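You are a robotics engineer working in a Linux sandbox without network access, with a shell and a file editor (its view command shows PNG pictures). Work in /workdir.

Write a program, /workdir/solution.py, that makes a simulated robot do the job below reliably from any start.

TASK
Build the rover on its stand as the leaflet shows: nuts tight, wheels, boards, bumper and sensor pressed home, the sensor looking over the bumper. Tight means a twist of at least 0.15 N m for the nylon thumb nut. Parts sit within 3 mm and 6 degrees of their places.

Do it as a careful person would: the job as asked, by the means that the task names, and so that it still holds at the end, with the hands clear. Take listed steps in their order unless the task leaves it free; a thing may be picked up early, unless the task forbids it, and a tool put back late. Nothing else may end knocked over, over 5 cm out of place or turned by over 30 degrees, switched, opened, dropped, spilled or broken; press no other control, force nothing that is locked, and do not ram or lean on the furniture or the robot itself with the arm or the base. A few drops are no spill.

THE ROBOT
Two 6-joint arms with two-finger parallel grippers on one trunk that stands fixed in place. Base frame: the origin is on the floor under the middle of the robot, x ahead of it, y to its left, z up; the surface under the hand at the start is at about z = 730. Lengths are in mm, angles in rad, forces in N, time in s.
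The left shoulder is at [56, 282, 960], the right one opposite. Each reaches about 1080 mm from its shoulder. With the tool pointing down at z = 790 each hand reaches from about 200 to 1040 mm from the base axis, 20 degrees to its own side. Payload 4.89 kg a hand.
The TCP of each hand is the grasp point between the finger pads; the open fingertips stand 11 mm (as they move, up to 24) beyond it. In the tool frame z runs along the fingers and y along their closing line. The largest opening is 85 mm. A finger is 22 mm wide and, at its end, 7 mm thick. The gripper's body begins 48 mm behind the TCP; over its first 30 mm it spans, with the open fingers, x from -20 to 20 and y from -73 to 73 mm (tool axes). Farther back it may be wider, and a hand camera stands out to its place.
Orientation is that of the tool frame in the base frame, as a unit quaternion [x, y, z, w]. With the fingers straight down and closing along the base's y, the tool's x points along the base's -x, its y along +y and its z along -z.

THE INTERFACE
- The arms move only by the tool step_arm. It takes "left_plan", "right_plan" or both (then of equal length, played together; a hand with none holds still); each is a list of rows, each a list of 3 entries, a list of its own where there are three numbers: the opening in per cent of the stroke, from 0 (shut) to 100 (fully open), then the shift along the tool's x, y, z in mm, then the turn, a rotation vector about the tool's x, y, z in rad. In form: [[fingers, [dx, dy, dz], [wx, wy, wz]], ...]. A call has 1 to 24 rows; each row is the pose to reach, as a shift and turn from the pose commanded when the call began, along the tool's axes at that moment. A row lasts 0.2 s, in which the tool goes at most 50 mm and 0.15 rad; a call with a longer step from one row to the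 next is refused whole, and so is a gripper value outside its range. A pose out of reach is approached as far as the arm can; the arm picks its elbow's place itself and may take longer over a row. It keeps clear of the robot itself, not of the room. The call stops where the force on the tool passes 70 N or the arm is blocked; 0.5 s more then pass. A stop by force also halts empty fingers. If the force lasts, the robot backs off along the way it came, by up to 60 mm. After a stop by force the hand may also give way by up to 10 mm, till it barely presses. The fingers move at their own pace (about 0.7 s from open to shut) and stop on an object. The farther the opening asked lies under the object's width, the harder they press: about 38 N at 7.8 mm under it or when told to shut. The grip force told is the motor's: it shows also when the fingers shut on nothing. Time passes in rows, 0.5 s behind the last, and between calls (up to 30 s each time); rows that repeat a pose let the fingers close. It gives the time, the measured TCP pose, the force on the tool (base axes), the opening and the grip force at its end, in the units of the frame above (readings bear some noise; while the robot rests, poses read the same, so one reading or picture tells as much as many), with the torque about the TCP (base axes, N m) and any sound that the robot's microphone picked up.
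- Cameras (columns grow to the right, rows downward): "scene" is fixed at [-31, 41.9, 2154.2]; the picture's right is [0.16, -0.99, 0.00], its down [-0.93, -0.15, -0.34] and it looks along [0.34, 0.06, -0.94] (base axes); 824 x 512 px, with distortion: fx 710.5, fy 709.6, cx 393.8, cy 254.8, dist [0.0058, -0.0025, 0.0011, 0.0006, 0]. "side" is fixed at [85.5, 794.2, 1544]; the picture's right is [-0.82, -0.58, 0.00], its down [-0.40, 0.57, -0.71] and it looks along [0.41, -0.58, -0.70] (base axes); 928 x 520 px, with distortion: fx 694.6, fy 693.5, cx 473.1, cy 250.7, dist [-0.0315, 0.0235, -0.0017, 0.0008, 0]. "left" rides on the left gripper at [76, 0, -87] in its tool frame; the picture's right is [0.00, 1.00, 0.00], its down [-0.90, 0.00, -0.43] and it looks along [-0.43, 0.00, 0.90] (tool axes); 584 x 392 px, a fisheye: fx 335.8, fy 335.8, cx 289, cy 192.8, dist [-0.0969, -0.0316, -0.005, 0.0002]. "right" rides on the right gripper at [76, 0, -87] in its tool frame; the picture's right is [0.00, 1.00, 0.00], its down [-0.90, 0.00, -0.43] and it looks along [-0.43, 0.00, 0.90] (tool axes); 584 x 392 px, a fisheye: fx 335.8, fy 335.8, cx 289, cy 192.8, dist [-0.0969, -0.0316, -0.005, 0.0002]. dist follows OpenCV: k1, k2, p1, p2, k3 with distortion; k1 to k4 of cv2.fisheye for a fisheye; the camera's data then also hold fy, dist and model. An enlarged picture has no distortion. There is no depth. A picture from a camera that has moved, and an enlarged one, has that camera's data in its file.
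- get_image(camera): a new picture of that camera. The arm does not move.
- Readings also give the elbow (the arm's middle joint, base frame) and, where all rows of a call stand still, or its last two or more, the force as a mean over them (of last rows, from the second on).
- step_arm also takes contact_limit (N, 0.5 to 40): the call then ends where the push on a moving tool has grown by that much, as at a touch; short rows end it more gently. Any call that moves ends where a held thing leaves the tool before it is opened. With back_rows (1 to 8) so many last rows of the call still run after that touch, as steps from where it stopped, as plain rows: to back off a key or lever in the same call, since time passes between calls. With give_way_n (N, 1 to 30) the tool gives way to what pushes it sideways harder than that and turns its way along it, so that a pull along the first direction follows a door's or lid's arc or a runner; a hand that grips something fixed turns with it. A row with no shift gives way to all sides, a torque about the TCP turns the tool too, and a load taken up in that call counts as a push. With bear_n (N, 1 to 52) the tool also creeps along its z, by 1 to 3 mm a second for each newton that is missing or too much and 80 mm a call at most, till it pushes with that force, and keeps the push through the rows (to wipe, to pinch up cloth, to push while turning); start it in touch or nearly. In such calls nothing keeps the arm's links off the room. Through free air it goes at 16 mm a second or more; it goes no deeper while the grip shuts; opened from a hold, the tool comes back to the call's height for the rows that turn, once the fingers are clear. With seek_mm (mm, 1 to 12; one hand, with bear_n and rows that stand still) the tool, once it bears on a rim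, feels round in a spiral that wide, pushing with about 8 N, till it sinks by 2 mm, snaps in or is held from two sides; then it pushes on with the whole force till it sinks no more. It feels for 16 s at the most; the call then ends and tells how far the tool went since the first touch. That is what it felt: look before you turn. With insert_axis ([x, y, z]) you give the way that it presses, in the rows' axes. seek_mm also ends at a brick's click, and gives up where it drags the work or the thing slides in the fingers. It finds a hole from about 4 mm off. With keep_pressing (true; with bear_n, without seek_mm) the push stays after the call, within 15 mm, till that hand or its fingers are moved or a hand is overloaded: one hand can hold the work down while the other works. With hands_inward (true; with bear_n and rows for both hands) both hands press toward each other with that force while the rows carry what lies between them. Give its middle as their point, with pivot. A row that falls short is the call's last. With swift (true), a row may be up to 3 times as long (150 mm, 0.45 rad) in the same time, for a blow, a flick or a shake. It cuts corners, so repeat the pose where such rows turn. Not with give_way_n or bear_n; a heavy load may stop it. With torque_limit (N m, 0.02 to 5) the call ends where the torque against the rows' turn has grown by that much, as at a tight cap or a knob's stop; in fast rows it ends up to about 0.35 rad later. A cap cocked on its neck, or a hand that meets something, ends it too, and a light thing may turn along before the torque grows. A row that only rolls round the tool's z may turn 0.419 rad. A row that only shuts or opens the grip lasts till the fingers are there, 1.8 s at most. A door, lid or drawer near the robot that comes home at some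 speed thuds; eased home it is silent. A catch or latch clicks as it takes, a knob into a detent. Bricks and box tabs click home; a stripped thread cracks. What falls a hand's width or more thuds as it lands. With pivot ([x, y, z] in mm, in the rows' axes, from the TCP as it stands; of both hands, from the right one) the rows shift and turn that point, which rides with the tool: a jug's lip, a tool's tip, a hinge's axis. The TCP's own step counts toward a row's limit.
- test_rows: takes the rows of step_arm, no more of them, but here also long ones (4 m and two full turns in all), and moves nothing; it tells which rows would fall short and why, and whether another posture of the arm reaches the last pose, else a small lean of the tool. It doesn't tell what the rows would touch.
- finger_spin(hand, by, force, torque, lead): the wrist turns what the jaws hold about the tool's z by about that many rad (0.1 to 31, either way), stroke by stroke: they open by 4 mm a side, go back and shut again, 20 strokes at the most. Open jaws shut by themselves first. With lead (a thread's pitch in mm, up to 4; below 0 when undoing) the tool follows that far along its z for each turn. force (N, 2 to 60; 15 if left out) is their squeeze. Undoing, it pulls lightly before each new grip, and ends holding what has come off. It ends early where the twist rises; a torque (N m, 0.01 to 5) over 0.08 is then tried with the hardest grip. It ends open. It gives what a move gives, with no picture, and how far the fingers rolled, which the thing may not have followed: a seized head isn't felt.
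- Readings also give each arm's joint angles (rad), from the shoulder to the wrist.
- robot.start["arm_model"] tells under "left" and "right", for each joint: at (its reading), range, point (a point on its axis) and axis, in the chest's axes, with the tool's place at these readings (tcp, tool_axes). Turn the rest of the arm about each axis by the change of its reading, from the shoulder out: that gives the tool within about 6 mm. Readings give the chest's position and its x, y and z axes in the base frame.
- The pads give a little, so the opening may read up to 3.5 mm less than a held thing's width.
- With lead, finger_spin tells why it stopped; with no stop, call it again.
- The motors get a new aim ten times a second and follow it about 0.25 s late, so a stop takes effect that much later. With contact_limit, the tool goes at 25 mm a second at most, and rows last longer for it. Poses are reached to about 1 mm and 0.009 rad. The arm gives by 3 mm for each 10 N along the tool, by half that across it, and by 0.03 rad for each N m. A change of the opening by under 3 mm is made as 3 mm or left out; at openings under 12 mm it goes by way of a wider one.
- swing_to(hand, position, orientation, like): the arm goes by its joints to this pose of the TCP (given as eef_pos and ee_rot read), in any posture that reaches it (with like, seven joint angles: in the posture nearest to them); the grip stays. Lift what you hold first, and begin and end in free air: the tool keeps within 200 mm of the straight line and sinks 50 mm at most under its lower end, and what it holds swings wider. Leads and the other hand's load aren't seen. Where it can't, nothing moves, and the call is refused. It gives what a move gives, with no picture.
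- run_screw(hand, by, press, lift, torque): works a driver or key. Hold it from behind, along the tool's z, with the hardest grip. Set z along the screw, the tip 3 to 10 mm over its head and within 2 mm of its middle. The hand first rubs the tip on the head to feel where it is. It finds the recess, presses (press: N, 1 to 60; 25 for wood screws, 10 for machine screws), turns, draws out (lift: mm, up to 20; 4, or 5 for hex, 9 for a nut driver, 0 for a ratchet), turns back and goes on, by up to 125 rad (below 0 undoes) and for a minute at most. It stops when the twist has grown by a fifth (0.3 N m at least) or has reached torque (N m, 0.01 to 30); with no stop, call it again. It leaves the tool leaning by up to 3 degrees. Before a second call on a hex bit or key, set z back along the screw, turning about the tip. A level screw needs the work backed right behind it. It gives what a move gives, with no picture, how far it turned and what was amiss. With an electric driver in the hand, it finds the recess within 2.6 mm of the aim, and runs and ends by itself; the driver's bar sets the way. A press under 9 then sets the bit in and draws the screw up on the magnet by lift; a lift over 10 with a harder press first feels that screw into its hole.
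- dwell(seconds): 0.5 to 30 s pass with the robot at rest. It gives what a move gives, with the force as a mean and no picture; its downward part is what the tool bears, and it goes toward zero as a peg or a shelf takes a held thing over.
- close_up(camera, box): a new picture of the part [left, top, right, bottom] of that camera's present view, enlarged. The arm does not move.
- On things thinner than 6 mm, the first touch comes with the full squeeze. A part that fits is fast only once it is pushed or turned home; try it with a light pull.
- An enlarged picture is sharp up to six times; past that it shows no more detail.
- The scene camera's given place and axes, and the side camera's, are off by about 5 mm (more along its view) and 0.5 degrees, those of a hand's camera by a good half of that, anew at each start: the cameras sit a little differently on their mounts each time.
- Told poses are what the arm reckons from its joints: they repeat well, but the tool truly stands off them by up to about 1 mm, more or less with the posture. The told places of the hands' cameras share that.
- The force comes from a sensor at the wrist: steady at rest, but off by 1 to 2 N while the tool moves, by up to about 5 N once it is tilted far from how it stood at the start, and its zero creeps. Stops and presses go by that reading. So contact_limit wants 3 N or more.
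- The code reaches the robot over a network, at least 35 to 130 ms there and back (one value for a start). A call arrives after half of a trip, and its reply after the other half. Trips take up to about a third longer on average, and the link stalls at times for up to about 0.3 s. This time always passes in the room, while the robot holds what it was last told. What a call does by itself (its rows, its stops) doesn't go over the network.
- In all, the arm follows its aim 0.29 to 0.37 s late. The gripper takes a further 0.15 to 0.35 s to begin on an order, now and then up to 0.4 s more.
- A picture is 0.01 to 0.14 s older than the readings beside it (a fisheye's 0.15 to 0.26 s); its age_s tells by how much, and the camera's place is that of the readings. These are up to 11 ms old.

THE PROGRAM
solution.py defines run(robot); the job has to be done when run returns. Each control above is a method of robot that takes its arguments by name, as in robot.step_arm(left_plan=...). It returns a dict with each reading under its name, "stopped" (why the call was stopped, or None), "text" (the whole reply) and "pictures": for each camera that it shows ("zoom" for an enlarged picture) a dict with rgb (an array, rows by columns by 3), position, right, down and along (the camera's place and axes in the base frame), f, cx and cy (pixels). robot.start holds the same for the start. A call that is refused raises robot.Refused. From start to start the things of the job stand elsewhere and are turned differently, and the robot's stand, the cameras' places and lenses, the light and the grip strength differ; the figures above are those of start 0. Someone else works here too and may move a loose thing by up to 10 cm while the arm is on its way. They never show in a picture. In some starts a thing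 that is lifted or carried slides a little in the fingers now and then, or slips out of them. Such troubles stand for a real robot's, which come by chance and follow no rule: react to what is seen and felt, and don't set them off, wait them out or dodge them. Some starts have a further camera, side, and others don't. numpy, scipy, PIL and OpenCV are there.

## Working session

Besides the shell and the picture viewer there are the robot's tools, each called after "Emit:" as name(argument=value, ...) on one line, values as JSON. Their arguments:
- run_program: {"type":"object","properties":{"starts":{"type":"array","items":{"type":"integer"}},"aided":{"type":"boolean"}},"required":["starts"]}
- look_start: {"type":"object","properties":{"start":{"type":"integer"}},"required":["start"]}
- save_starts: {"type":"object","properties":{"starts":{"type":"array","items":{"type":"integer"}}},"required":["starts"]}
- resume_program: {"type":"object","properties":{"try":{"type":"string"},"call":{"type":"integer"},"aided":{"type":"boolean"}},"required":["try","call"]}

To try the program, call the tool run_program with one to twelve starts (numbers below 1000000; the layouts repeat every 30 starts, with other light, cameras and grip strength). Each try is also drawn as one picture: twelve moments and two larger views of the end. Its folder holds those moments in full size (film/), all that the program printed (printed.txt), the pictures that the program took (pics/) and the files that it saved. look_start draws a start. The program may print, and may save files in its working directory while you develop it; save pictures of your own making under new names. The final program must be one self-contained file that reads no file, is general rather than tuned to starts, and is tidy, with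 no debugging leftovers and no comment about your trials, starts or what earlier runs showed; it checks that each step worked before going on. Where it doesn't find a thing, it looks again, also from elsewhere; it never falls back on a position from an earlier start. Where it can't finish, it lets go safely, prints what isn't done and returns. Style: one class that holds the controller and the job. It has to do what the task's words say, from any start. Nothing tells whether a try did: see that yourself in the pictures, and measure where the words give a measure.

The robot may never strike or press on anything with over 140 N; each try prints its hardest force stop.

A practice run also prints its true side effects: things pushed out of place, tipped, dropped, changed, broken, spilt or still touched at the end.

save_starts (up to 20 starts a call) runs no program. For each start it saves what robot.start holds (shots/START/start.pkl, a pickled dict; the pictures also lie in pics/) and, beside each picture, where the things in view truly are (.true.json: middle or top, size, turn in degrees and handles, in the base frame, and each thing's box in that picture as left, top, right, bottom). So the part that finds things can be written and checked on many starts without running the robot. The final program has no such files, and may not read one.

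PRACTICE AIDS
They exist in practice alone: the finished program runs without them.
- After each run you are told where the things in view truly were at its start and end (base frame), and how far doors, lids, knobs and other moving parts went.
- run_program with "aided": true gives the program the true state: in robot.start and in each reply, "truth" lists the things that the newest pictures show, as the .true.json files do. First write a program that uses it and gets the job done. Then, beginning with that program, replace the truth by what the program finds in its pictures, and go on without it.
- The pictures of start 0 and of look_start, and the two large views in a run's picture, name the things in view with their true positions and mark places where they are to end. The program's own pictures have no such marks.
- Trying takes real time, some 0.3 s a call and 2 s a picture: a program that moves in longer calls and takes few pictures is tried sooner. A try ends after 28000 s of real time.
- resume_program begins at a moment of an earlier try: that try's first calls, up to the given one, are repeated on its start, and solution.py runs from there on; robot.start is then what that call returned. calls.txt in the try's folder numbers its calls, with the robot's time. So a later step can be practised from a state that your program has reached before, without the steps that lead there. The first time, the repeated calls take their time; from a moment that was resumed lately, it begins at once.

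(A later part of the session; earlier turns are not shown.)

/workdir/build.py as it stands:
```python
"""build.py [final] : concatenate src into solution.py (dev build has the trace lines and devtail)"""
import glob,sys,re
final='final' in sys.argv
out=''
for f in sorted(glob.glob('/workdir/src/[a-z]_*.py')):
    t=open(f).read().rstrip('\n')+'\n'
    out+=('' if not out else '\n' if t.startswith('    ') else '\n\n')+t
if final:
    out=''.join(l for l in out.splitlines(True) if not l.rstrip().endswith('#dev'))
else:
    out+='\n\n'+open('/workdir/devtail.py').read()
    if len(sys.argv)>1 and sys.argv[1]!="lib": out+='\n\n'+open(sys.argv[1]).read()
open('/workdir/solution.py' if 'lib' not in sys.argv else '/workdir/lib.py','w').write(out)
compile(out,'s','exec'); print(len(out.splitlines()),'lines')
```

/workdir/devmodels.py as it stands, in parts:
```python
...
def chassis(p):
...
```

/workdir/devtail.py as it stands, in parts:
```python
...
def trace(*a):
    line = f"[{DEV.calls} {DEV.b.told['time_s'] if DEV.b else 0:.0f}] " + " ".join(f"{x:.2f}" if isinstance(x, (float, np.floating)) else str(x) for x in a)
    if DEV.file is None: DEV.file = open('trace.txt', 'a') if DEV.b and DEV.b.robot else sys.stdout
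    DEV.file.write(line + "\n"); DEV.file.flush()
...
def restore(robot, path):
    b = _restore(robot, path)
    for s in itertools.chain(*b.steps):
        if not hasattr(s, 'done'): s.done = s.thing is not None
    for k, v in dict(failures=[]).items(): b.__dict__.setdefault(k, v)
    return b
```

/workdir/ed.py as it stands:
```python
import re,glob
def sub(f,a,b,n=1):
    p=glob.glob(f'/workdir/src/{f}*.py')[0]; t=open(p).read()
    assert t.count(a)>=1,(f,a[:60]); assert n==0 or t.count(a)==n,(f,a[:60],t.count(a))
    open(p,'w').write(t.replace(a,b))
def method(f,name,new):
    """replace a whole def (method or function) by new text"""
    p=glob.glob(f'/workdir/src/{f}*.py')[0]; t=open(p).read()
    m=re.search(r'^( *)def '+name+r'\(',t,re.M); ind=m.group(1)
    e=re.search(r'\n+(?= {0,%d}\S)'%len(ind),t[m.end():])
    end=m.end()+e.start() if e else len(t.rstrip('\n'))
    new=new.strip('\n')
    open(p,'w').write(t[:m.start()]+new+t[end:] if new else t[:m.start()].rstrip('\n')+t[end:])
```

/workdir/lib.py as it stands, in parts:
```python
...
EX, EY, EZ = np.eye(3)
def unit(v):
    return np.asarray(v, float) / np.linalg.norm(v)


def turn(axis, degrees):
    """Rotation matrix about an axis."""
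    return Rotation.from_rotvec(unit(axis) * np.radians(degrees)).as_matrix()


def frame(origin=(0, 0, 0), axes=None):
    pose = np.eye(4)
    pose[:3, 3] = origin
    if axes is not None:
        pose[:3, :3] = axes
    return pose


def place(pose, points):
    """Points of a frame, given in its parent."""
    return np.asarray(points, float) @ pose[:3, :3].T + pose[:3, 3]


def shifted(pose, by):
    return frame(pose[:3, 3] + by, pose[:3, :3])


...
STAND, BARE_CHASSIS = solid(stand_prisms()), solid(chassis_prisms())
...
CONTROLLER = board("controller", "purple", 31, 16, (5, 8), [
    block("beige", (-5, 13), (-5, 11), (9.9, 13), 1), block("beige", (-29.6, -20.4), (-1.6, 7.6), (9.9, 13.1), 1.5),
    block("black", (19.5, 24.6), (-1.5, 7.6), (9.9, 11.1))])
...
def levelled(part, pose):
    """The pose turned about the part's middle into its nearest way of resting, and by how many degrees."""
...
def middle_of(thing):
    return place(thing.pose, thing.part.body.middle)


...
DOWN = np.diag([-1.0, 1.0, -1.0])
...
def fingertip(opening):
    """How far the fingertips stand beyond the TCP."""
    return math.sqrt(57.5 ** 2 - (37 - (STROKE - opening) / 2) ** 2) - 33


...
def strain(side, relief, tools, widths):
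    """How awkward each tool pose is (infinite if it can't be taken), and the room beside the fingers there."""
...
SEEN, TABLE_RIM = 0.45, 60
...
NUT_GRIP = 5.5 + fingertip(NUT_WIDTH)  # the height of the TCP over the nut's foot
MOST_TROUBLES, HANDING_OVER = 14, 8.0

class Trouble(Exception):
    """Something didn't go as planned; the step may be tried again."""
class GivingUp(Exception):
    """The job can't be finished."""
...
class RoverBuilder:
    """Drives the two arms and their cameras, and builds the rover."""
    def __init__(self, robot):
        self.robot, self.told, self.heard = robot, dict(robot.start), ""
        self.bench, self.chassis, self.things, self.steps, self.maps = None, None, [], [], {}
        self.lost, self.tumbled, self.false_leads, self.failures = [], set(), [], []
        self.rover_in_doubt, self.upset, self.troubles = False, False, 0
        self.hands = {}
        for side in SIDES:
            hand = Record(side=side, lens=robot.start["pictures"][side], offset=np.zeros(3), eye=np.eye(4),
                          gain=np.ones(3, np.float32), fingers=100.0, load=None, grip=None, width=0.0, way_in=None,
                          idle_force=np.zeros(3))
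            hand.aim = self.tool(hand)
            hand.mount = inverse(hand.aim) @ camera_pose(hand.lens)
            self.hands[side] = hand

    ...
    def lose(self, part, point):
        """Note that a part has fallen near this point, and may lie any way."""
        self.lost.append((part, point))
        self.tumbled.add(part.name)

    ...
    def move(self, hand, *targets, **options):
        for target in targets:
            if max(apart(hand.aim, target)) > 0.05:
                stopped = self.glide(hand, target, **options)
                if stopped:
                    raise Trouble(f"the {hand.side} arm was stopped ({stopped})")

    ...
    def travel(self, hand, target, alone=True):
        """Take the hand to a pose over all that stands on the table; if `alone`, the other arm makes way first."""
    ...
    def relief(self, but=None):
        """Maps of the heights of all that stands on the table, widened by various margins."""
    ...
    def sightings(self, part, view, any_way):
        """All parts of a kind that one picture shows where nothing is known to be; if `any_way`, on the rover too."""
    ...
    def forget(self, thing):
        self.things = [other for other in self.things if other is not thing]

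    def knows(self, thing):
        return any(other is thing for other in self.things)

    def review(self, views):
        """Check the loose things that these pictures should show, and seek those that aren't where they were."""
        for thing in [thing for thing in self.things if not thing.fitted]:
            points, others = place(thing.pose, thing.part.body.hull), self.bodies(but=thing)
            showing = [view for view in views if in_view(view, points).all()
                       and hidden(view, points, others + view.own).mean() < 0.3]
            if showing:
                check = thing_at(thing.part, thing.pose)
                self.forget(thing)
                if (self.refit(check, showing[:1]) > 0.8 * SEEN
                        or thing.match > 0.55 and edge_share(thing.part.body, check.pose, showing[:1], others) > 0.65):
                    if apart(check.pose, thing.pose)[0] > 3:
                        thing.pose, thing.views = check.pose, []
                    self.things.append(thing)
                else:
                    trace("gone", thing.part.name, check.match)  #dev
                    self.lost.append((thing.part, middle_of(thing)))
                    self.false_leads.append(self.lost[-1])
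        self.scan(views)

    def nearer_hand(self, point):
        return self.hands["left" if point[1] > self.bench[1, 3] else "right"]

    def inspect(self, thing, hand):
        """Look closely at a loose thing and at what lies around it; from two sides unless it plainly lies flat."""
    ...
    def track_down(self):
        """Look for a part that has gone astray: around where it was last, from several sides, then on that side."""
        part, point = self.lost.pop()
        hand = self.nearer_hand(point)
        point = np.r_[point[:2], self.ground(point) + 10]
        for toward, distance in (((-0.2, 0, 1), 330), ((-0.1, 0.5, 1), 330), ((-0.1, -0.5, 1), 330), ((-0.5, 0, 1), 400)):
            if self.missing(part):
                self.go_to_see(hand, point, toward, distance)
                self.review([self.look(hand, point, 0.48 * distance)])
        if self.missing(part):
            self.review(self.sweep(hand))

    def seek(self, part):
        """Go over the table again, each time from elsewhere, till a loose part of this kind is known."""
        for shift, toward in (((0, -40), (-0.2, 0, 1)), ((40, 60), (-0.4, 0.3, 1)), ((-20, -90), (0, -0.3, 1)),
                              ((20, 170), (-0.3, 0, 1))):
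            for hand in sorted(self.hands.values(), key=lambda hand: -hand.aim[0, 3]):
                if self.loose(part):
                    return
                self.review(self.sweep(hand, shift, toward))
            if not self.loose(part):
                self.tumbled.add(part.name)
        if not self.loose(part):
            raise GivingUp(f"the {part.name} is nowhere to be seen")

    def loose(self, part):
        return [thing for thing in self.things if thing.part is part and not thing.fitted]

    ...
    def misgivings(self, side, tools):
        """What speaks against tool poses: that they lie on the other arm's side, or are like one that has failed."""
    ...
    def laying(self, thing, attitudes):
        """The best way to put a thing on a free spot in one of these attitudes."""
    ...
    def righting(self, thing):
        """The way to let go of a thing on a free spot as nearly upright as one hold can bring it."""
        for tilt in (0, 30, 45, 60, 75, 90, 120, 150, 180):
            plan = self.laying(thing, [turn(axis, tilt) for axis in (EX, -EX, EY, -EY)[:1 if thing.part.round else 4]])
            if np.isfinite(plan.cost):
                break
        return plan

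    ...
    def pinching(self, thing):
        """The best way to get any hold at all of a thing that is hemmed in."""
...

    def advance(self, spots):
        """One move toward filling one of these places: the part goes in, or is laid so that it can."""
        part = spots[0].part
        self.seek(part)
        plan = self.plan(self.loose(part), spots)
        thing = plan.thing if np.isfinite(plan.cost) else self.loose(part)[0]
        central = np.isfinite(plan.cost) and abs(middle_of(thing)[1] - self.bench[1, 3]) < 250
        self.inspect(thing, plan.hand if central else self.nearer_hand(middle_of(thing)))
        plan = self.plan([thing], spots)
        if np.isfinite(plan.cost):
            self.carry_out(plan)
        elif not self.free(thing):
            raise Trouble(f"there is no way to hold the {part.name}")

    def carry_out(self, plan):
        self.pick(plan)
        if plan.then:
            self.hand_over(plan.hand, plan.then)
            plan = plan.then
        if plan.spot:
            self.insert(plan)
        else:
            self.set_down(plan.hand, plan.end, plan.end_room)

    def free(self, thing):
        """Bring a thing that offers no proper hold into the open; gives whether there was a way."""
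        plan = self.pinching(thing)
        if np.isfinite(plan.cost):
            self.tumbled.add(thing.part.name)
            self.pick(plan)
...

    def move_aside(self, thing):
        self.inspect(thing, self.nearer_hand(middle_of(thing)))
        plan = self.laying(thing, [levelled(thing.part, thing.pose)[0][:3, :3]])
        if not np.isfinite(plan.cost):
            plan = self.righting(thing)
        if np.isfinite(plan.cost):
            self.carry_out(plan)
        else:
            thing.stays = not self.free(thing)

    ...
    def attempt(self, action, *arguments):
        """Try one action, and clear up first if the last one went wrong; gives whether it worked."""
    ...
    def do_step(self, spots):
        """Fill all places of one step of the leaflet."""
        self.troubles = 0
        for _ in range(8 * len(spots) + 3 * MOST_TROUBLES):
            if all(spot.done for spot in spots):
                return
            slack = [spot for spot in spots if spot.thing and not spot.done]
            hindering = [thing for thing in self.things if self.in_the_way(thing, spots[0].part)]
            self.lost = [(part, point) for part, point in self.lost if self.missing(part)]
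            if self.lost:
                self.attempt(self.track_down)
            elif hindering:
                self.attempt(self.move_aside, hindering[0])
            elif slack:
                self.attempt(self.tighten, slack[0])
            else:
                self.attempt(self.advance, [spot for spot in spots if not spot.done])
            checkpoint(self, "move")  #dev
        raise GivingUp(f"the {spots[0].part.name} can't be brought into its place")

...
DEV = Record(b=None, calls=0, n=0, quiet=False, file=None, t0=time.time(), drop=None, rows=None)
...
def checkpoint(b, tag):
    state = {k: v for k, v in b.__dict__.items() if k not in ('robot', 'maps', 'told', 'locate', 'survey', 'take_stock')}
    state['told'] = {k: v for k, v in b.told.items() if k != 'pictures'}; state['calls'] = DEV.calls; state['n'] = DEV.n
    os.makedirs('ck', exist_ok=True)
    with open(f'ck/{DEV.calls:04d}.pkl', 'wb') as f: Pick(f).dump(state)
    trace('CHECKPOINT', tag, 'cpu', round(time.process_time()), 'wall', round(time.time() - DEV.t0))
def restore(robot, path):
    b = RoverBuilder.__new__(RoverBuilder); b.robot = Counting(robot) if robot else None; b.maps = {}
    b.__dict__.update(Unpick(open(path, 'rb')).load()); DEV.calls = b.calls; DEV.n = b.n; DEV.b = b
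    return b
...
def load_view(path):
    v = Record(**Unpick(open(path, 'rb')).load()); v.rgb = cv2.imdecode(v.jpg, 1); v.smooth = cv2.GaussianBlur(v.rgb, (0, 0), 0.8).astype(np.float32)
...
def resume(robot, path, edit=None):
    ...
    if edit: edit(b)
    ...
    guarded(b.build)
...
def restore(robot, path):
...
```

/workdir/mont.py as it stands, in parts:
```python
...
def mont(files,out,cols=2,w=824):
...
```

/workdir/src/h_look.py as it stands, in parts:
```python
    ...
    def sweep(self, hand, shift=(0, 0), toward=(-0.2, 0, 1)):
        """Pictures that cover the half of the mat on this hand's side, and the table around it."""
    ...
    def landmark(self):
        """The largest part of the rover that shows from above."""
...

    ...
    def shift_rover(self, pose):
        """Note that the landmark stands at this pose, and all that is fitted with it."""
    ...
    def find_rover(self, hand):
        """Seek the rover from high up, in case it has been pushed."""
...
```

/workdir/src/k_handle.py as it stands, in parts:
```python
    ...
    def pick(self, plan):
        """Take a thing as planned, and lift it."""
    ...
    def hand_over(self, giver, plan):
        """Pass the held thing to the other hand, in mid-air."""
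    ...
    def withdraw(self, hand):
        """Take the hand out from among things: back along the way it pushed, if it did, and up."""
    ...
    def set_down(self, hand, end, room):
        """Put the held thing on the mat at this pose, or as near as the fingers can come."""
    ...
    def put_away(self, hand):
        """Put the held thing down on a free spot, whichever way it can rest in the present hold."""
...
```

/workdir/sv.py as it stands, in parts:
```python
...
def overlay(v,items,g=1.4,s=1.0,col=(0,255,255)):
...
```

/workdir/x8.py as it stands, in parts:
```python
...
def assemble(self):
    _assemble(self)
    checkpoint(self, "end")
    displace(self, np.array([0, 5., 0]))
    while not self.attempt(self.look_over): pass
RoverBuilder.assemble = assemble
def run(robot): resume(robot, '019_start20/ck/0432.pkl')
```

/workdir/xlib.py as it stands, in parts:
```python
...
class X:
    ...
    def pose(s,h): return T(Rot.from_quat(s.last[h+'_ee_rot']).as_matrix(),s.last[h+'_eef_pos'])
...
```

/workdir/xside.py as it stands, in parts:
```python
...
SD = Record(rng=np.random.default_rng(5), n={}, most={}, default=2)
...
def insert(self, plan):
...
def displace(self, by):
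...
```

```bash
cd /workdir; grep -v -E "CHECKPOINT|\] (nut|twist|load|off|host|rover 0.9)" runs/027_start20/trace.txt | cut -c1-230; ls runs/027_start20/views | tr '\n' ' '
```

```text
[441 930] reconsider nut [0.76 0.27 0.77 0.78 0.31 0.78 0.31 0.31] [103. -10. 106. 106.   3. 107.   2.   3.] [ 0.61 -1.68  0.49 -5.22 -3.98  2.56] tilt 0.00
[441 930] PLAN nut left cost 0.00 w 22.60 room 4.00 at [576. 114. 748.] z [ 0.  0. -1.] tip [0.  0.  2.5] spot 4.00 [669. -14. 801.] [-0.  0. -1.]
[444 938] hover nut 0.75 0.86 [0.06 0.03 0.   0.   0.   0.  ]
[446 943] gripped 23.60 22.60 33.10 [-0.4, -0.4, 0.2]
[450 951] INJECTED nut from rover [113.72   2.07  36.2 ]
[450 951] TROUBLE injected drop of the nut 
[457 964] found nut 0.65 [614.29   0.87 752.85] up [ 1.    0.06 -0.  ]
[467 987] reconsider nut [0.62 0.42 0.64 0.65 0.25 0.28 0.65 0.43 0.63] [ 75.  28.  79.  81. -11.  -5.  81.  31.  77.] [ 0.2  -0.48  0.01  1.07 -6.33 -1.12] tilt 90.00
[467 987] PLAN nut left cost 2.43 w 22.60 room 4.00 at [767. 409. 742.] z [ 0.13 -0.86 -0.5 ] tip [-1.33  0.    6.69] shift 4.00 [616. 188. 741.] [ 0.43  0.25 -0.87]
[470 997] hover nut 0.54 0.51 [-0.11 -0.24  0.   -0.   -0.   -0.07]
[472 1002] gripped 22.80 22.60 33.20 [1.8, 1.8, -0.5]
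[490 1038] reconsider nut [0.82 0.42 0.82 0.79 0.79 0.79 0.8  0.79 0.78] [117.  41. 117. 108. 111. 111. 113. 111. 108.] [   1.16    0.77   -1.32    0.04   -0.39 -177.03] tilt 0.00
[490 1038] PLAN nut left cost 0.00 w 22.60 room 4.00 at [618. 189. 748.] z [ 0.  0. -1.] tip [0.  0.  2.5] spot 4.00 [669. -14. 801.] [-0.  0. -1.]
[493 1049] hover nut 0.76 0.78 [-0.04 -0.06 -0.    0.    0.    0.  ]
[495 1054] gripped 24.00 22.60 32.80 [-0.5, 0.0, 0.5]
[501 1065] INJECTED nut from rover [-4.17 53.61 54.01]
[501 1065] TROUBLE injected drop of the nut 
[508 1078] found nut 0.70 [ 799.41 -128.39  748.27] up [ 0. -0.  1.]
[517 1095] reconsider nut [0.64 0.31 0.62 0.63 0.62 0.58 0.59 0.62 0.6 ] [72.  2. 68. 71. 67. 59. 62. 66. 64.] [ 0.26 -0.21 -0.72 -0.18 -0.2   1.99] tilt 0.27
[517 1095] PLAN nut right cost 0.00 w 22.60 room 4.00 at [ 800. -129.  748.] z [ 0. -0. -1.] tip [0.  0.  2.5] spot 4.00 [813. -15. 800.] [-0.  0. -1.]
[520 1105] hover nut 0.65 0.87 [-0.23 -0.17 -0.02  0.18  0.21 -0.  ]
[522 1110] gripped 22.00 22.60 32.70 [-0.2, 1.3, 1.5]
[532 1125] in 5.29 [ 0.11  0.16 -5.29 -0.04 -0.23 -0.19] [0.4 0.3 0.2]
[533 1127] pressed 8  -0.00 [-2.7  1.4  8.8]
[606 1324] STOP stopped in row 5 (right hand): the torque grew by the amount asked; the commanded pose is now the measured one [ 0.5  63.21]
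[630 1366] reconsider nut [0.72 0.22 0.71 0.69 0.7  0.3 ] [ 90. -18.  88.  84.  84.   1.] [ 0.07  0.17 -0.    0.24  0.01 -0.27] tilt 90.00
[630 1366] PLAN nut left cost 3.62 w 22.60 room 4.00 at [614.   1. 753.] z [ 0.5   0.07 -0.86] tip [-0.35  0.    8.8 ] shift 1.00 [708. 188. 741.] [ 0.75  0.43 -0.5 ]
[633 1373] hover nut 0.64 0.74 [-0.05 -0.06 -0.01  0.   -0.    0.12]
[635 1378] gripped 22.80 22.60 33.20 [0.1, -0.3, 0.6]
[656 1418] reconsider nut [0.74 0.41 0.74 0.7  0.71 0.68 0.7  0.71 0.7 ] [97. 35. 99. 89. 90. 86. 89. 93. 90.] [  -0.43    0.2    -0.33    0.18    0.2  -179.19] tilt 0.00
[656 1418] PLAN nut left cost 0.00 w 22.60 room 4.00 at [708. 189. 748.] z [ 0. -0. -1.] tip [0.  0.  2.5] spot 4.00 [669. -13. 799.] [-0.  0. -1.]
[659 1427] hover nut 0.66 0.81 [ 0.19  0.02  0.62  0.36 -1.13  0.  ]
[661 1432] gripped 22.40 22.60 32.90 [-0.3, -0.4, 0.5]
[671 1447] in 6.94 [-0.35  0.09 -6.94  0.05  0.03 -0.35] [0.  0.7 0.5]
[672 1450] pressed 8  -0.00 [-1.9  1.8  8.2]
[679 1464] rover 0.86 [ 0.09  0.7   0.38 -0.01 -0.   -0.16]
[692 1497] rover 0.88 [-0.57  0.43  0.33 -0.01 -0.   -0.72]
[705 1530] rover 0.88 [-0.51  0.59 -0.06 -0.02 -0.   -1.1 ]
[718 1562] rover 0.88 [-0.36  0.46  0.16 -0.02  0.   -1.11]
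[731 1594] rover 0.89 [-0.39  0.41 -0.2  -0.01 -0.   -0.83]
[744 1625] rover 0.88 [-0.62  0.84 -0.02 -0.01  0.   -0.86]
[757 1672] rover 0.89 [-0.65  0.57 -0.04 -0.01  0.   -0.86]
[761 1688] STOP stopped in row 18 (left hand): the torque grew by the amount asked; the commanded pose is now the measured one [ 0.35 20.23]
[772 1705] STOP stopped in row 3 (left hand): the torque grew by the amount asked; the commanded pose is now the measured one [ 0.47 69.4 ]
[776 1710] rover 0.89 [-0.47  0.66  0.07 -0.01  0.   -0.7 ]
[781 1722] PLAN controller right cost 0.47 w 32.00 room 4.00 at [ 805. -334.  748.] z [ 0.    0.26 -0.97] tip [-0.93  0.    5.58] spot 4.00 [741.  -9. 799.] [ 0.02  0.26 -0.97]
[784 1728] hover controller 0.87 0.92 [ 0.31 -0.67 -0.    0.    0.    0.19]
[786 1733] gripped 32.00 32.00 32.70 [0.0, 0.3, 1.5]
[789 1736] step_arm {} {'stopped': 'stopped in row 9 (right hand): the held thing left the tool; the commanded pose is now the measured one', 'heard': 'thud', 'stopped in row 9 (right hand)': 'the held thing left the tool; the com
[789 1739] STOP stopped in row 9 (right hand): the held thing left the tool; the commanded pose is now the measured one [90.15  0.24]
[790 1741] TROUBLE the controller slipped out of the fingers 
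[796 1749] found controller 0.75 [ 706.68 -125.2   747.72] up [0. 0. 1.]
[805 1765] reconsider controller [0.7  0.3  0.4  0.7  0.7  0.71 0.71 0.7  0.29] [347.  -1.  83. 344. 341. 348. 348. 347. -11.] [ 0.28  0.46 -0.    0.    0.    0.02] tilt 0.00
[805 1765] PLAN controller right cost 0.47 w 32.00 room 4.00 at [ 707. -125.  748.] z [ 0.01  0.26 -0.97] tip [-0.93  0.    5.58] spot 4.00 [741.  -9. 799.] [ 0.02  0.26 -0.97]
[808 1775] hover controller 0.73 0.83 [ 0.02 -0.28 -0.    0.   -0.    0.  ]
[810 1780] gripped 32.00 32.00 32.70 [-0.7, 0.1, 2.1]
[816 1790] INJECTED controller from rover [116.01  41.36  49.26]
[816 1790] TROUBLE injected drop of the controller 
[822 1799] found controller 0.55 [620.38 -50.62 760.24] up [-0.65  0.07  0.75]
[831 1812] reconsider controller [0.61 0.19 0.28 0.25 0.15 0.11 0.62 0.22 0.37] [ 212.  -94.  -10.  -24.  -86. -114.  216.  -44.   53.] [-1.58  0.71  4.04  2.31  3.72  4.33] tilt 42.59
[831 1812] PLAN controller right cost 1.94 w 16 room 4.00 at [619. -50. 765.] z [-0.25 -0.4  -0.88] tip [-23.78 -12.33  10.25] pinch
[834 1822] hover controller 0.59 0.93 [ 0.03  0.11 -0.93  0.01  0.09  0.01]
[836 1828] gripped 0.00 16 23.20 [-0.6, 1.2, 8.6]
[837 1830] STOP None [5.09 0.39]
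[837 1830] TROUBLE the fingers didn't close on the controller 
[841 1836] STOP None [5.14 0.18]
[843 1838] gone controller 0.15
[843 1838] found controller 0.56 [622.64 -53.6  762.57] up [-0.58  0.1   0.81]
[843 1838] TROUBLE the controller has been moved 
[854 1851] reconsider controller [0.7  0.29 0.33 0.7  0.47 0.36 0.27] [273.  -4.  17. 271. 109.  26. -16.] [-0.3  -0.01 -0.07 -0.18  0.75  0.32] tilt 35.86
[854 1851] PLAN controller right cost 1.96 w 16 room 4.00 at [622. -54. 764.] z [ 0.09 -0.33 -0.94] tip [-22.33  -9.82   8.4 ] pinch
[857 1861] hover controller 0.71 0.93 [ 0.01  0.   -0.96  0.01  0.04  0.  ]
[859 1866] gripped 8.00 16 32.50 [-1.8, -0.9, 10.0]
[860 1869] STOP None [6.47 1.89]
[860 1869] TROUBLE the fingers didn't close on the controller 
[863 1873] STOP None [6.12 1.68]
[872 1884] reconsider controller [0.72 0.28 0.32 0.7  0.49 0.46 0.29] [291. -13.  14. 280. 121.  95. -13.] [ 0.56 -0.61 -0.64 -0.43  0.44 -0.44] tilt 35.42
[872 1884] PLAN controller right cost 1.74 w 60 room 4.00 at [623. -54. 763.] z [ 0.74  0.4  -0.54] tip [-2.44 -5.19 10.7 ] pinch
[875 1893] hover controller 0.67 0.90 [-0.06  0.   -0.96  0.06  0.18  0.11]
[877 1899] STOP None [11.32  1.38]
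[877 1899] gripped 32.00 60 28.80 [-3.5, 2.6, 28.3]
[878 1902] TROUBLE the fingers didn't close on the controller 
[881 1906] STOP None [15.98  2.09]
[890 1919] reconsider controller [0.68 0.25 0.28 0.38 0.22 0.19 0.43 0.37 0.24] [279. -31. -17.  54. -42. -49.  80.  36. -28.] [-0.11 -0.48  0.52  2.03  0.63  0.85] tilt 35.72
[890 1919] PLAN controller left cost 2.17 w 62 room 4.00 at [626. -56. 763.] z [ 0.61  0.58 -0.54] tip [-1.45 -3.71  9.61] pinch
[896 1940] hover controller 0.64 0.79 [ 0.02  0.21 -0.99  0.05  0.06  0.06]
[898 1946] STOP None [8.32 0.96]
[898 1946] gripped 41.60 62 32.10 [-9.2, -1.5, 16.6]
[899 1950] TROUBLE the fingers didn't close on the controller 
[901 1952] STOP None [13.01  1.44]
[908 1968] gone controller 0.01
[908 1968] TROUBLE the controller has been moved 
0435.pkl 0438.pkl 0441.pkl 0444.pkl 0457.pkl 0461.pkl 0464.pkl 0467.pkl 0470.pkl 0476.pkl 0484.pkl 0487.pkl 0490.pkl 0493.pkl 0508.pkl 0511.pkl 0514.pkl 0517.pkl 0520.pkl 0527.pkl 0530.pkl 0539.pkl 0552.pkl 0565.pkl 0578.pkl 0591.pkl 0604.pkl 0619.pkl 0624.pkl 0627.pkl 0630.pkl 0633.pkl 0642.pkl 0650.pkl 0653.pkl 0656.pkl 0659.pkl 0666.pkl 0669.pkl 0679.pkl 0692.pkl 0705.pkl 0718.pkl 0731.pkl 0744.pkl 0757.pkl 0776.pkl 0781.pkl 0784.pkl 0796.pkl 0799.pkl 0802.pkl 0805.pkl 0808.pkl 0822.pkl 0825.pkl 0828.pkl 0831.pkl 0834.pkl 0843.pkl 0848.pkl 0851.pkl 0854.pkl 0857.pkl 0866.pkl 0869.pkl 0872.pkl 0875.pkl 0884.pkl 0887.pkl 0890.pkl 0896.pkl 0908.pkl 0913.pkl 0916.pkl 0919.pkl 0922.pkl 0925.pkl 0926.pkl 0929.pkl 0930.pkl 0933.pkl 0934.pkl 0937.pkl 0938.pkl 0941.pkl 0942.pkl 0945.pkl 0946.pkl 0950.pkl 0951.pkl 0954.pkl 0955.pkl 0958.pkl 0959.pkl 0962.pkl 0963.pkl 0966.pkl 0967.pkl 0970.pkl 0971.pkl 0975.pkl 0976.pkl 0979.pkl 0980.pkl 0983.pkl 0984.pkl 0987.pkl 0988.pkl 0991.pkl 0992.pkl 0995.pkl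 0996.pkl 1000.pkl 1001.pkl 1004.pkl 1005.pkl 1008.pkl 1009.pkl 1012.pkl 1013.pkl 1016.pkl 1017.pkl 1020.pkl 1021.pkl 1025.pkl 1026.pkl 1029.pkl 1030.pkl 1033.pkl 1034.pkl 
```

```bash
cd /workdir && python3 sv.py 027_start20 828n,831n,851n,887n,908r,913r 3 620
```

```text
(no output)
```

View /workdir/v/a.png

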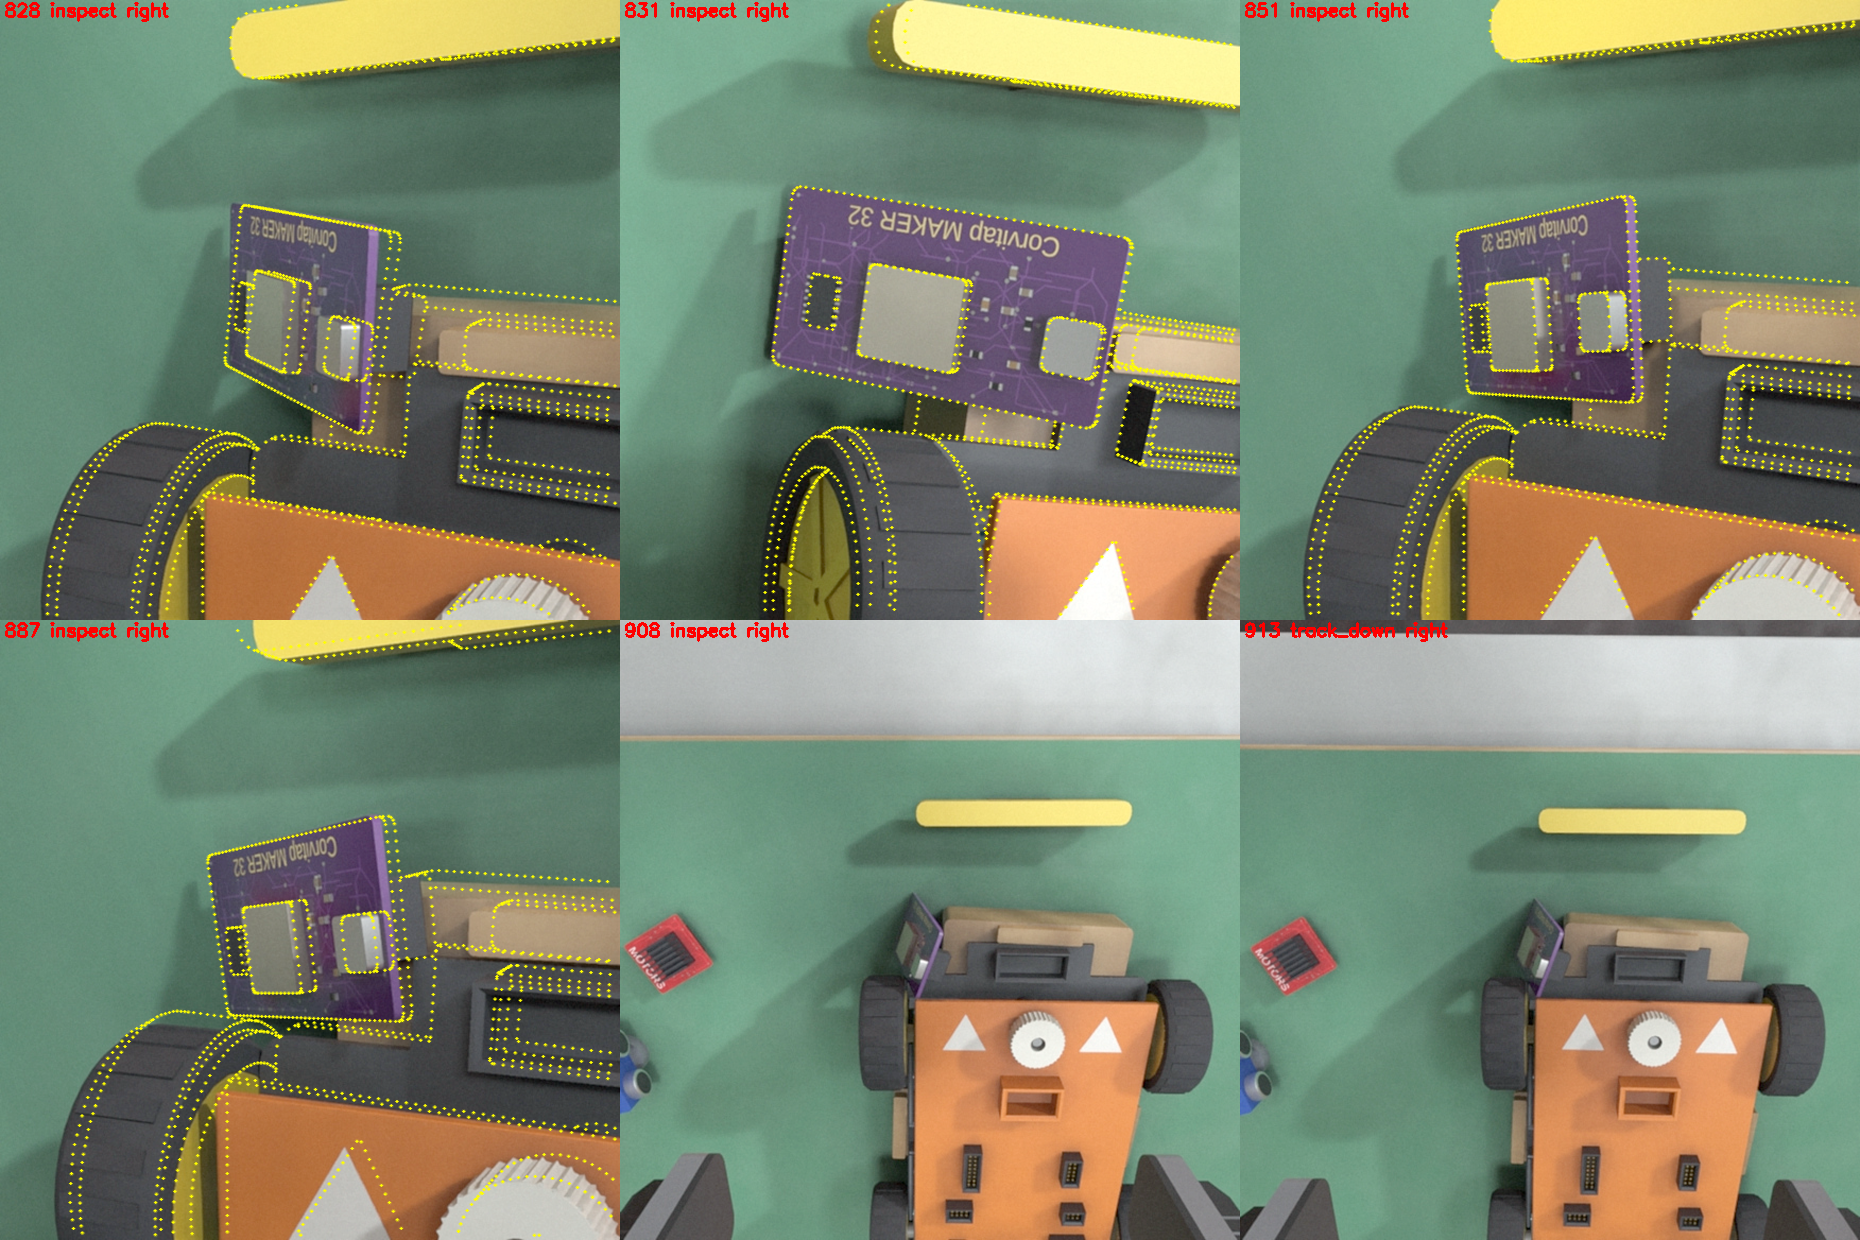

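```bash
cd /workdir && cat > t26.py <<'EOF'
exec(open('/workdir/lib.py').read())
import glob
from sv import overlay
from mont import mont
d='/workdir/runs/027_start20'
b=restore(None,sorted(glob.glob(d+'/ck/*'))[-1]); print([(p.name,x.round()) for p,x in b.false_leads])
b.false_leads=[]; SEEN=0.1; ims=[]
for n in (908,913,916,919,922,925,926):
    v=load_view(f'{d}/views/{n:04d}.pkl'); t=time.time()
    f=b.sightings(CONTROLLER,v,True)
    print(n,[(round(x.match,2),middle_of(x).round(),x.pose[2,:3].round(2)) for x in f],round(time.time()-t,1))
    ims.append(overlay(v,[(x.part.body,x.pose) for x in f]))
mont(ims[:6],'/workdir/v/a.png',3,584)
EOF
python3 t26.py
```

```text
[('controller', array([619., -50., 764.])), ('controller', array([626., -56., 762.]))]
908 [] 0.0
913 [] 0.0
916 [(np.float64(0.26), array([631., -66., 769.]), array([0.92, 0.1 , 0.38]))] 1.2
919 [(np.float64(0.3), array([643., -36., 779.]), array([ 0.73,  0.07, -0.68]))] 1.3
922 [] 0.0
925 [] 0.0
926 [] 0.0
```

View /workdir/v/a.png

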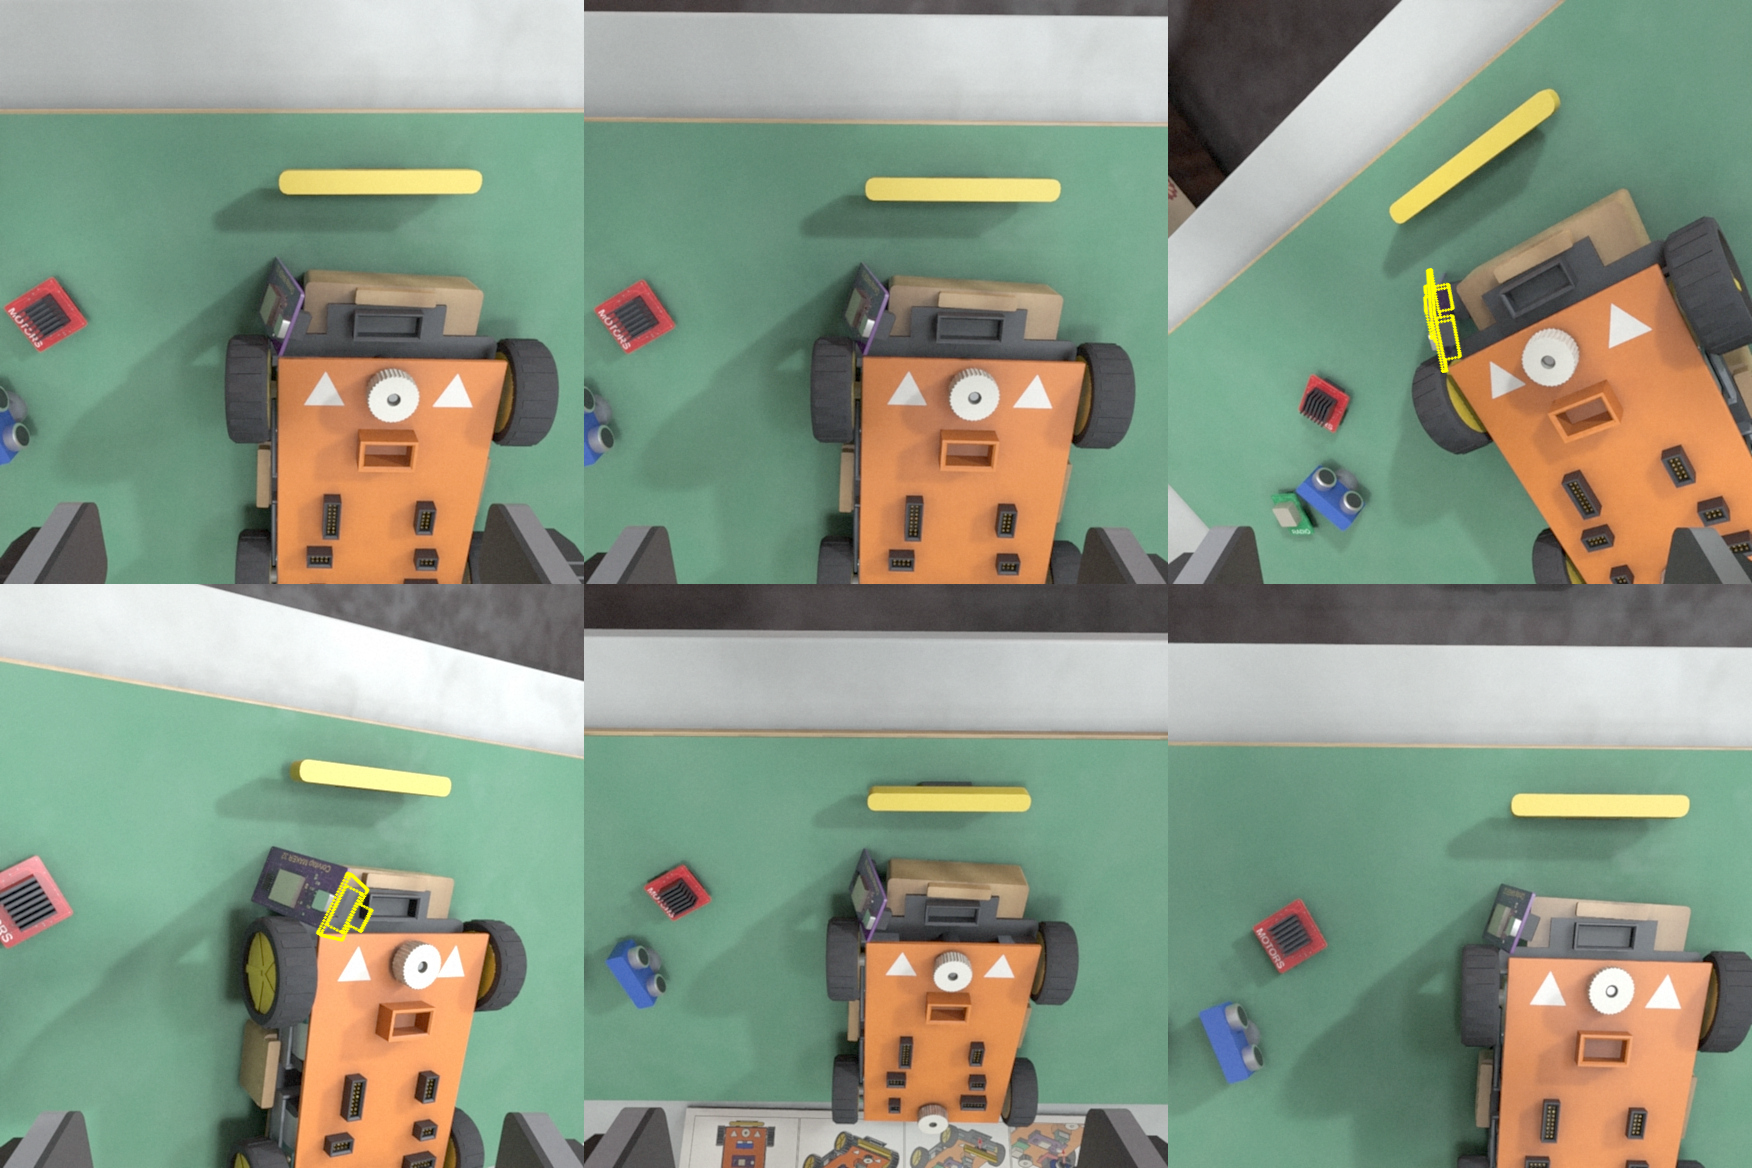

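```bash
cd /workdir && head -3 runs/027_start20/calls.txt | cut -c1-150; sed -n '905,910p' runs/027_start20/calls.txt | cut -c1-150; wc -l runs/027_start20/calls.txt; ls runs/027_start20/ck | tr '\n' ' '; cat > e34.py <<'EOF'
from ed import *
sub('i','''                    self.lost.append((thing.part, middle_of(thing)))
                    self.false_leads.append(self.lost[-1])
''','''                    self.lost.append((thing.part, middle_of(thing)))
                    if not thing.views:
                        self.false_leads.append(self.lost[-1])
''')
sub('i','''        part, point = self.lost.pop()
        hand = self.nearer_hand(point)
''','''        part, point = self.lost.pop()
        hand, self.last_trace = self.nearer_hand(point), point
''')
sub('g','''        self.lost, self.tumbled, self.false_leads, self.failures = [], set(), [], []
''','''        self.lost, self.last_trace, self.tumbled, self.false_leads, self.failures = [], None, set(), [], []
''')
sub('i','''        """Go over the table again, each time from elsewhere, till a loose part of this kind is known."""''',
'''        """Go over the table again, each time from elsewhere, till a loose part of this kind is known; gives them all."""''')
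sub('i','''                if self.loose(part):
                    return
                self.review(self.sweep(hand, shift, toward))
            if not self.loose(part):
                self.tumbled.add(part.name)
        if not self.loose(part):
            raise GivingUp(f"the {part.name} is nowhere to be seen")
''','''                if not self.loose(part):
                    self.review(self.sweep(hand, shift, toward))
            if not self.loose(part):
                self.tumbled.add(part.name)
        return self.loose(part)
''')
method('l','advance','''
    def advance(self, spots):
        """One move toward filling one of these places: the part goes in, or is laid so that it can."""
        part = spots[0].part
        things = self.seek(part)
        if not things:
            return self.uncover(part)
        plan = self.plan(things, spots)
        thing = plan.thing if np.isfinite(plan.cost) else things[0]
        central = np.isfinite(plan.cost) and abs(middle_of(thing)[1] - self.bench[1, 3]) < 250
        self.inspect(thing, plan.hand if central else self.nearer_hand(middle_of(thing)))
        if not self.carry_out(self.plan([thing], spots)) and not self.free(thing):
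            raise Trouble(f"there is no way to hold the {part.name}")
''')
method('l','carry_out','''
    def carry_out(self, plan):
        """Move a thing as planned; gives whether there was a way to."""
        if not np.isfinite(plan.cost):
            return False
        self.pick(plan)
        if plan.then:
            self.hand_over(plan.hand, plan.then)
            plan = plan.then
        if plan.spot:
            self.insert(plan)
        else:
            self.set_down(plan.hand, plan.end, plan.end_room)
        return True
''')
method('l','free','''
    def near_rover(self, thing, margin, shift=(0, 0, 0)):
        """Whether a loose thing on the mat comes this near to the rover, or would if the rover were shifted."""
        x, y, z = (place(inverse(self.chassis.pose) @ thing.pose, thing.part.body.hull) - shift).T
        return not thing.fitted and z.min() < -6 and np.any((np.abs(x - 8) < 107 + margin) & (np.abs(y) < 79 + margin))

    def free(self, thing):
        """Bring a thing that offers no proper hold into the open; gives whether there was a way."""
        if self.near_rover(thing, 18):
            self.make_room(thing.part, middle_of(thing))
            return True
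        plan = self.pinching(thing)
        if np.isfinite(plan.cost):
            self.tumbled.add(thing.part.name)
            self.pick(plan)
            self.put_away(plan.hand)
        return np.isfinite(plan.cost)

    def uncover(self, part):
        """A part that shows nowhere may lie under the rover or lean on it: slide the stand off its place, or back."""
        self.searches += 1
        if self.searches > MOST_SEARCHES or self.last_trace is None:
            raise GivingUp(f"the {part.name} is nowhere to be seen")
        away = self.chassis.pose[:3, 3] - self.bench[:3, 3]
        far = np.linalg.norm(away) > 15
        self.make_room(part, self.chassis.pose[:3, 3] + 120 * unit(away) if far else self.last_trace)

    def make_room(self, part, point):
        """Slide the stand away from a point where a part may lie against it; the part has to be found anew."""
        x, y, _ = place(inverse(self.chassis.pose), point)
        if abs(y) > 35 or abs(x - 8) < 100:
            self.shunt(-np.copysign(40, y) * EY)
        else:
            self.shunt((-22 if x > 0 else 40) * EX)
        for thing in self.loose(part):
            if np.linalg.norm(middle_of(thing) - point) < 5:
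                self.forget(thing)
        self.lose(part, point)

    def shunt(self, by):
        """Slide the stand along one of its own axes with the shut fingertips, once its way is clear."""
        for thing in list(self.things):
            ahead = place(inverse(self.chassis.pose), middle_of(thing)) @ by > 0
            if ahead and self.knows(thing) and self.near_rover(thing, 12, by):
                self.lay_aside(thing)
        way, length = self.chassis.pose[:3, :3] @ unit(by), np.linalg.norm(by)
        start = -unit(by) * (14 + np.max(-STAND.corners @ unit(by))) + EZ * (fingertip(0) - 7)
        tools = np.array([self.chassis.pose @ frame(start + aside * np.cross(EZ, unit(by)), turn(EZ, yaw) @ DOWN)
                          for aside in (0, -8, 8, -18, 18) for yaw in (0, 90, 180, 270)])
        hand = self.nearer_hand(tools[0, :3, 3])
        costs = (strain(hand.side, self.relief(), tools, np.zeros(len(tools)))[0] + np.arange(len(tools)) // 4
                 + np.abs(tools[:, :3, 0] @ way) / 2 + self.misgivings(hand.side, tools))
        if not np.isfinite(costs.min()):
            raise Trouble("there is no way to push the stand")
        tool, hand.fingers = tools[costs.argmin()], 0.0
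        trace("SHUNT", by, hand.side, costs.argmin(), costs.min())  #dev
        self.failures.append((hand.side, tool))
        self.travel(hand, shifted(tool, 70 * EZ))
        self.move(hand, tool, stride=5, contact_limit=5)
        self.failures.pop()
        self.rover_in_doubt, hand.way_in = True, way
        self.move(hand, shifted(tool, (length + 8) * way), stride=4, contact_limit=30)
        trace("shunted", self.told[hand.side + "_ft_force"])  #dev
        self.shift_rover(shifted(self.landmark().pose, length * way))
        self.withdraw(hand)
        self.find_rover(hand)

    def put_stand_back(self):
        for axis in (EX, EY):
            off = place(inverse(self.chassis.pose), self.bench[:3, 3]) @ axis
            if abs(off) > 15:
                self.shunt(off * axis)
''')
method('l','move_aside','''
    def lay_aside(self, thing):
        """Put a thing on a free spot, as it lies or else upright; gives whether there was a way to."""
        self.inspect(thing, self.nearer_hand(middle_of(thing)))
        return (self.carry_out(self.laying(thing, [levelled(thing.part, thing.pose)[0][:3, :3]]))
                or self.carry_out(self.righting(thing)))

    def move_aside(self, thing):
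        thing.stays = not self.lay_aside(thing) and not self.free(thing)
''')
sub('l','''        self.troubles = 0
        for _ in range(8''','''        self.troubles = self.searches = 0
        for _ in range(8''')
sub('g','''self.rover_in_doubt, self.upset, self.troubles = False, False, 0''','''self.rover_in_doubt, self.upset, self.troubles, self.searches = False, False, 0, 0''')
sub('g','''MOST_TROUBLES, HANDING_OVER = 14, 8.0''','''MOST_TROUBLES, MOST_SEARCHES, HANDING_OVER = 14, 3, 8.0''')
sub('l','''        while not self.attempt(self.look_over):
            pass
''','''        for stage in (self.put_stand_back, self.look_over):
            while not self.attempt(stage):
                pass
''')
t=open('devtail.py').read().replace("dict(failures=[])","dict(failures=[], last_trace=None, searches=0)"); open('devtail.py','w').write(t)
EOF
python3 e34.py && python3 build.py lib
```

```text
1 1.8 s step_arm
2 3.6 s step_arm
3 6.0 s step_arm
905 1963.2 s step_arm
906 1966.8 s step_arm
907 1967.9 s dwell
908 1968.0 s close_up
909 1969.3 s dwell
910 1970.4 s dwell
1035 runs/027_start20/calls.txt
0432.pkl 0450.pkl 0453.pkl 0457.pkl 0481.pkl 0501.pkl 0504.pkl 0508.pkl 0536.pkl 0620.pkl 0647.pkl 0675.pkl 0777.pkl 0790.pkl 0793.pkl 0796.pkl 0816.pkl 0819.pkl 0822.pkl 0837.pkl 0840.pkl 0843.pkl 0845.pkl 0860.pkl 0863.pkl 0878.pkl 0881.pkl 0899.pkl 0902.pkl 0908.pkl 0910.pkl 0934.pkl 2492 lines
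```

```bash
cd /workdir && cat xside.py > x8.py; cat >> x8.py <<'EOF'
_assemble, _seek = RoverBuilder.assemble, RoverBuilder.seek
def assemble(self):
    _assemble(self)
    checkpoint(self, "end")
    displace(self, np.array([0, 5., 0]))
    while not self.attempt(self.look_over): pass
def seek(self, part):
    if DEV.calls < 940: return []
    return _seek(self, part)
RoverBuilder.assemble, RoverBuilder.seek = assemble, seek
SD.n['controller'] = 2; SD.rng = np.random.default_rng(6)
def edit(b): b.last_trace = np.array([626., -56, 750]); b.false_leads = []
def run(robot): resume(robot, '027_start20/ck/0934.pkl', edit)
EOF
python3 build.py x8.py
```

```text
2533 lines
```

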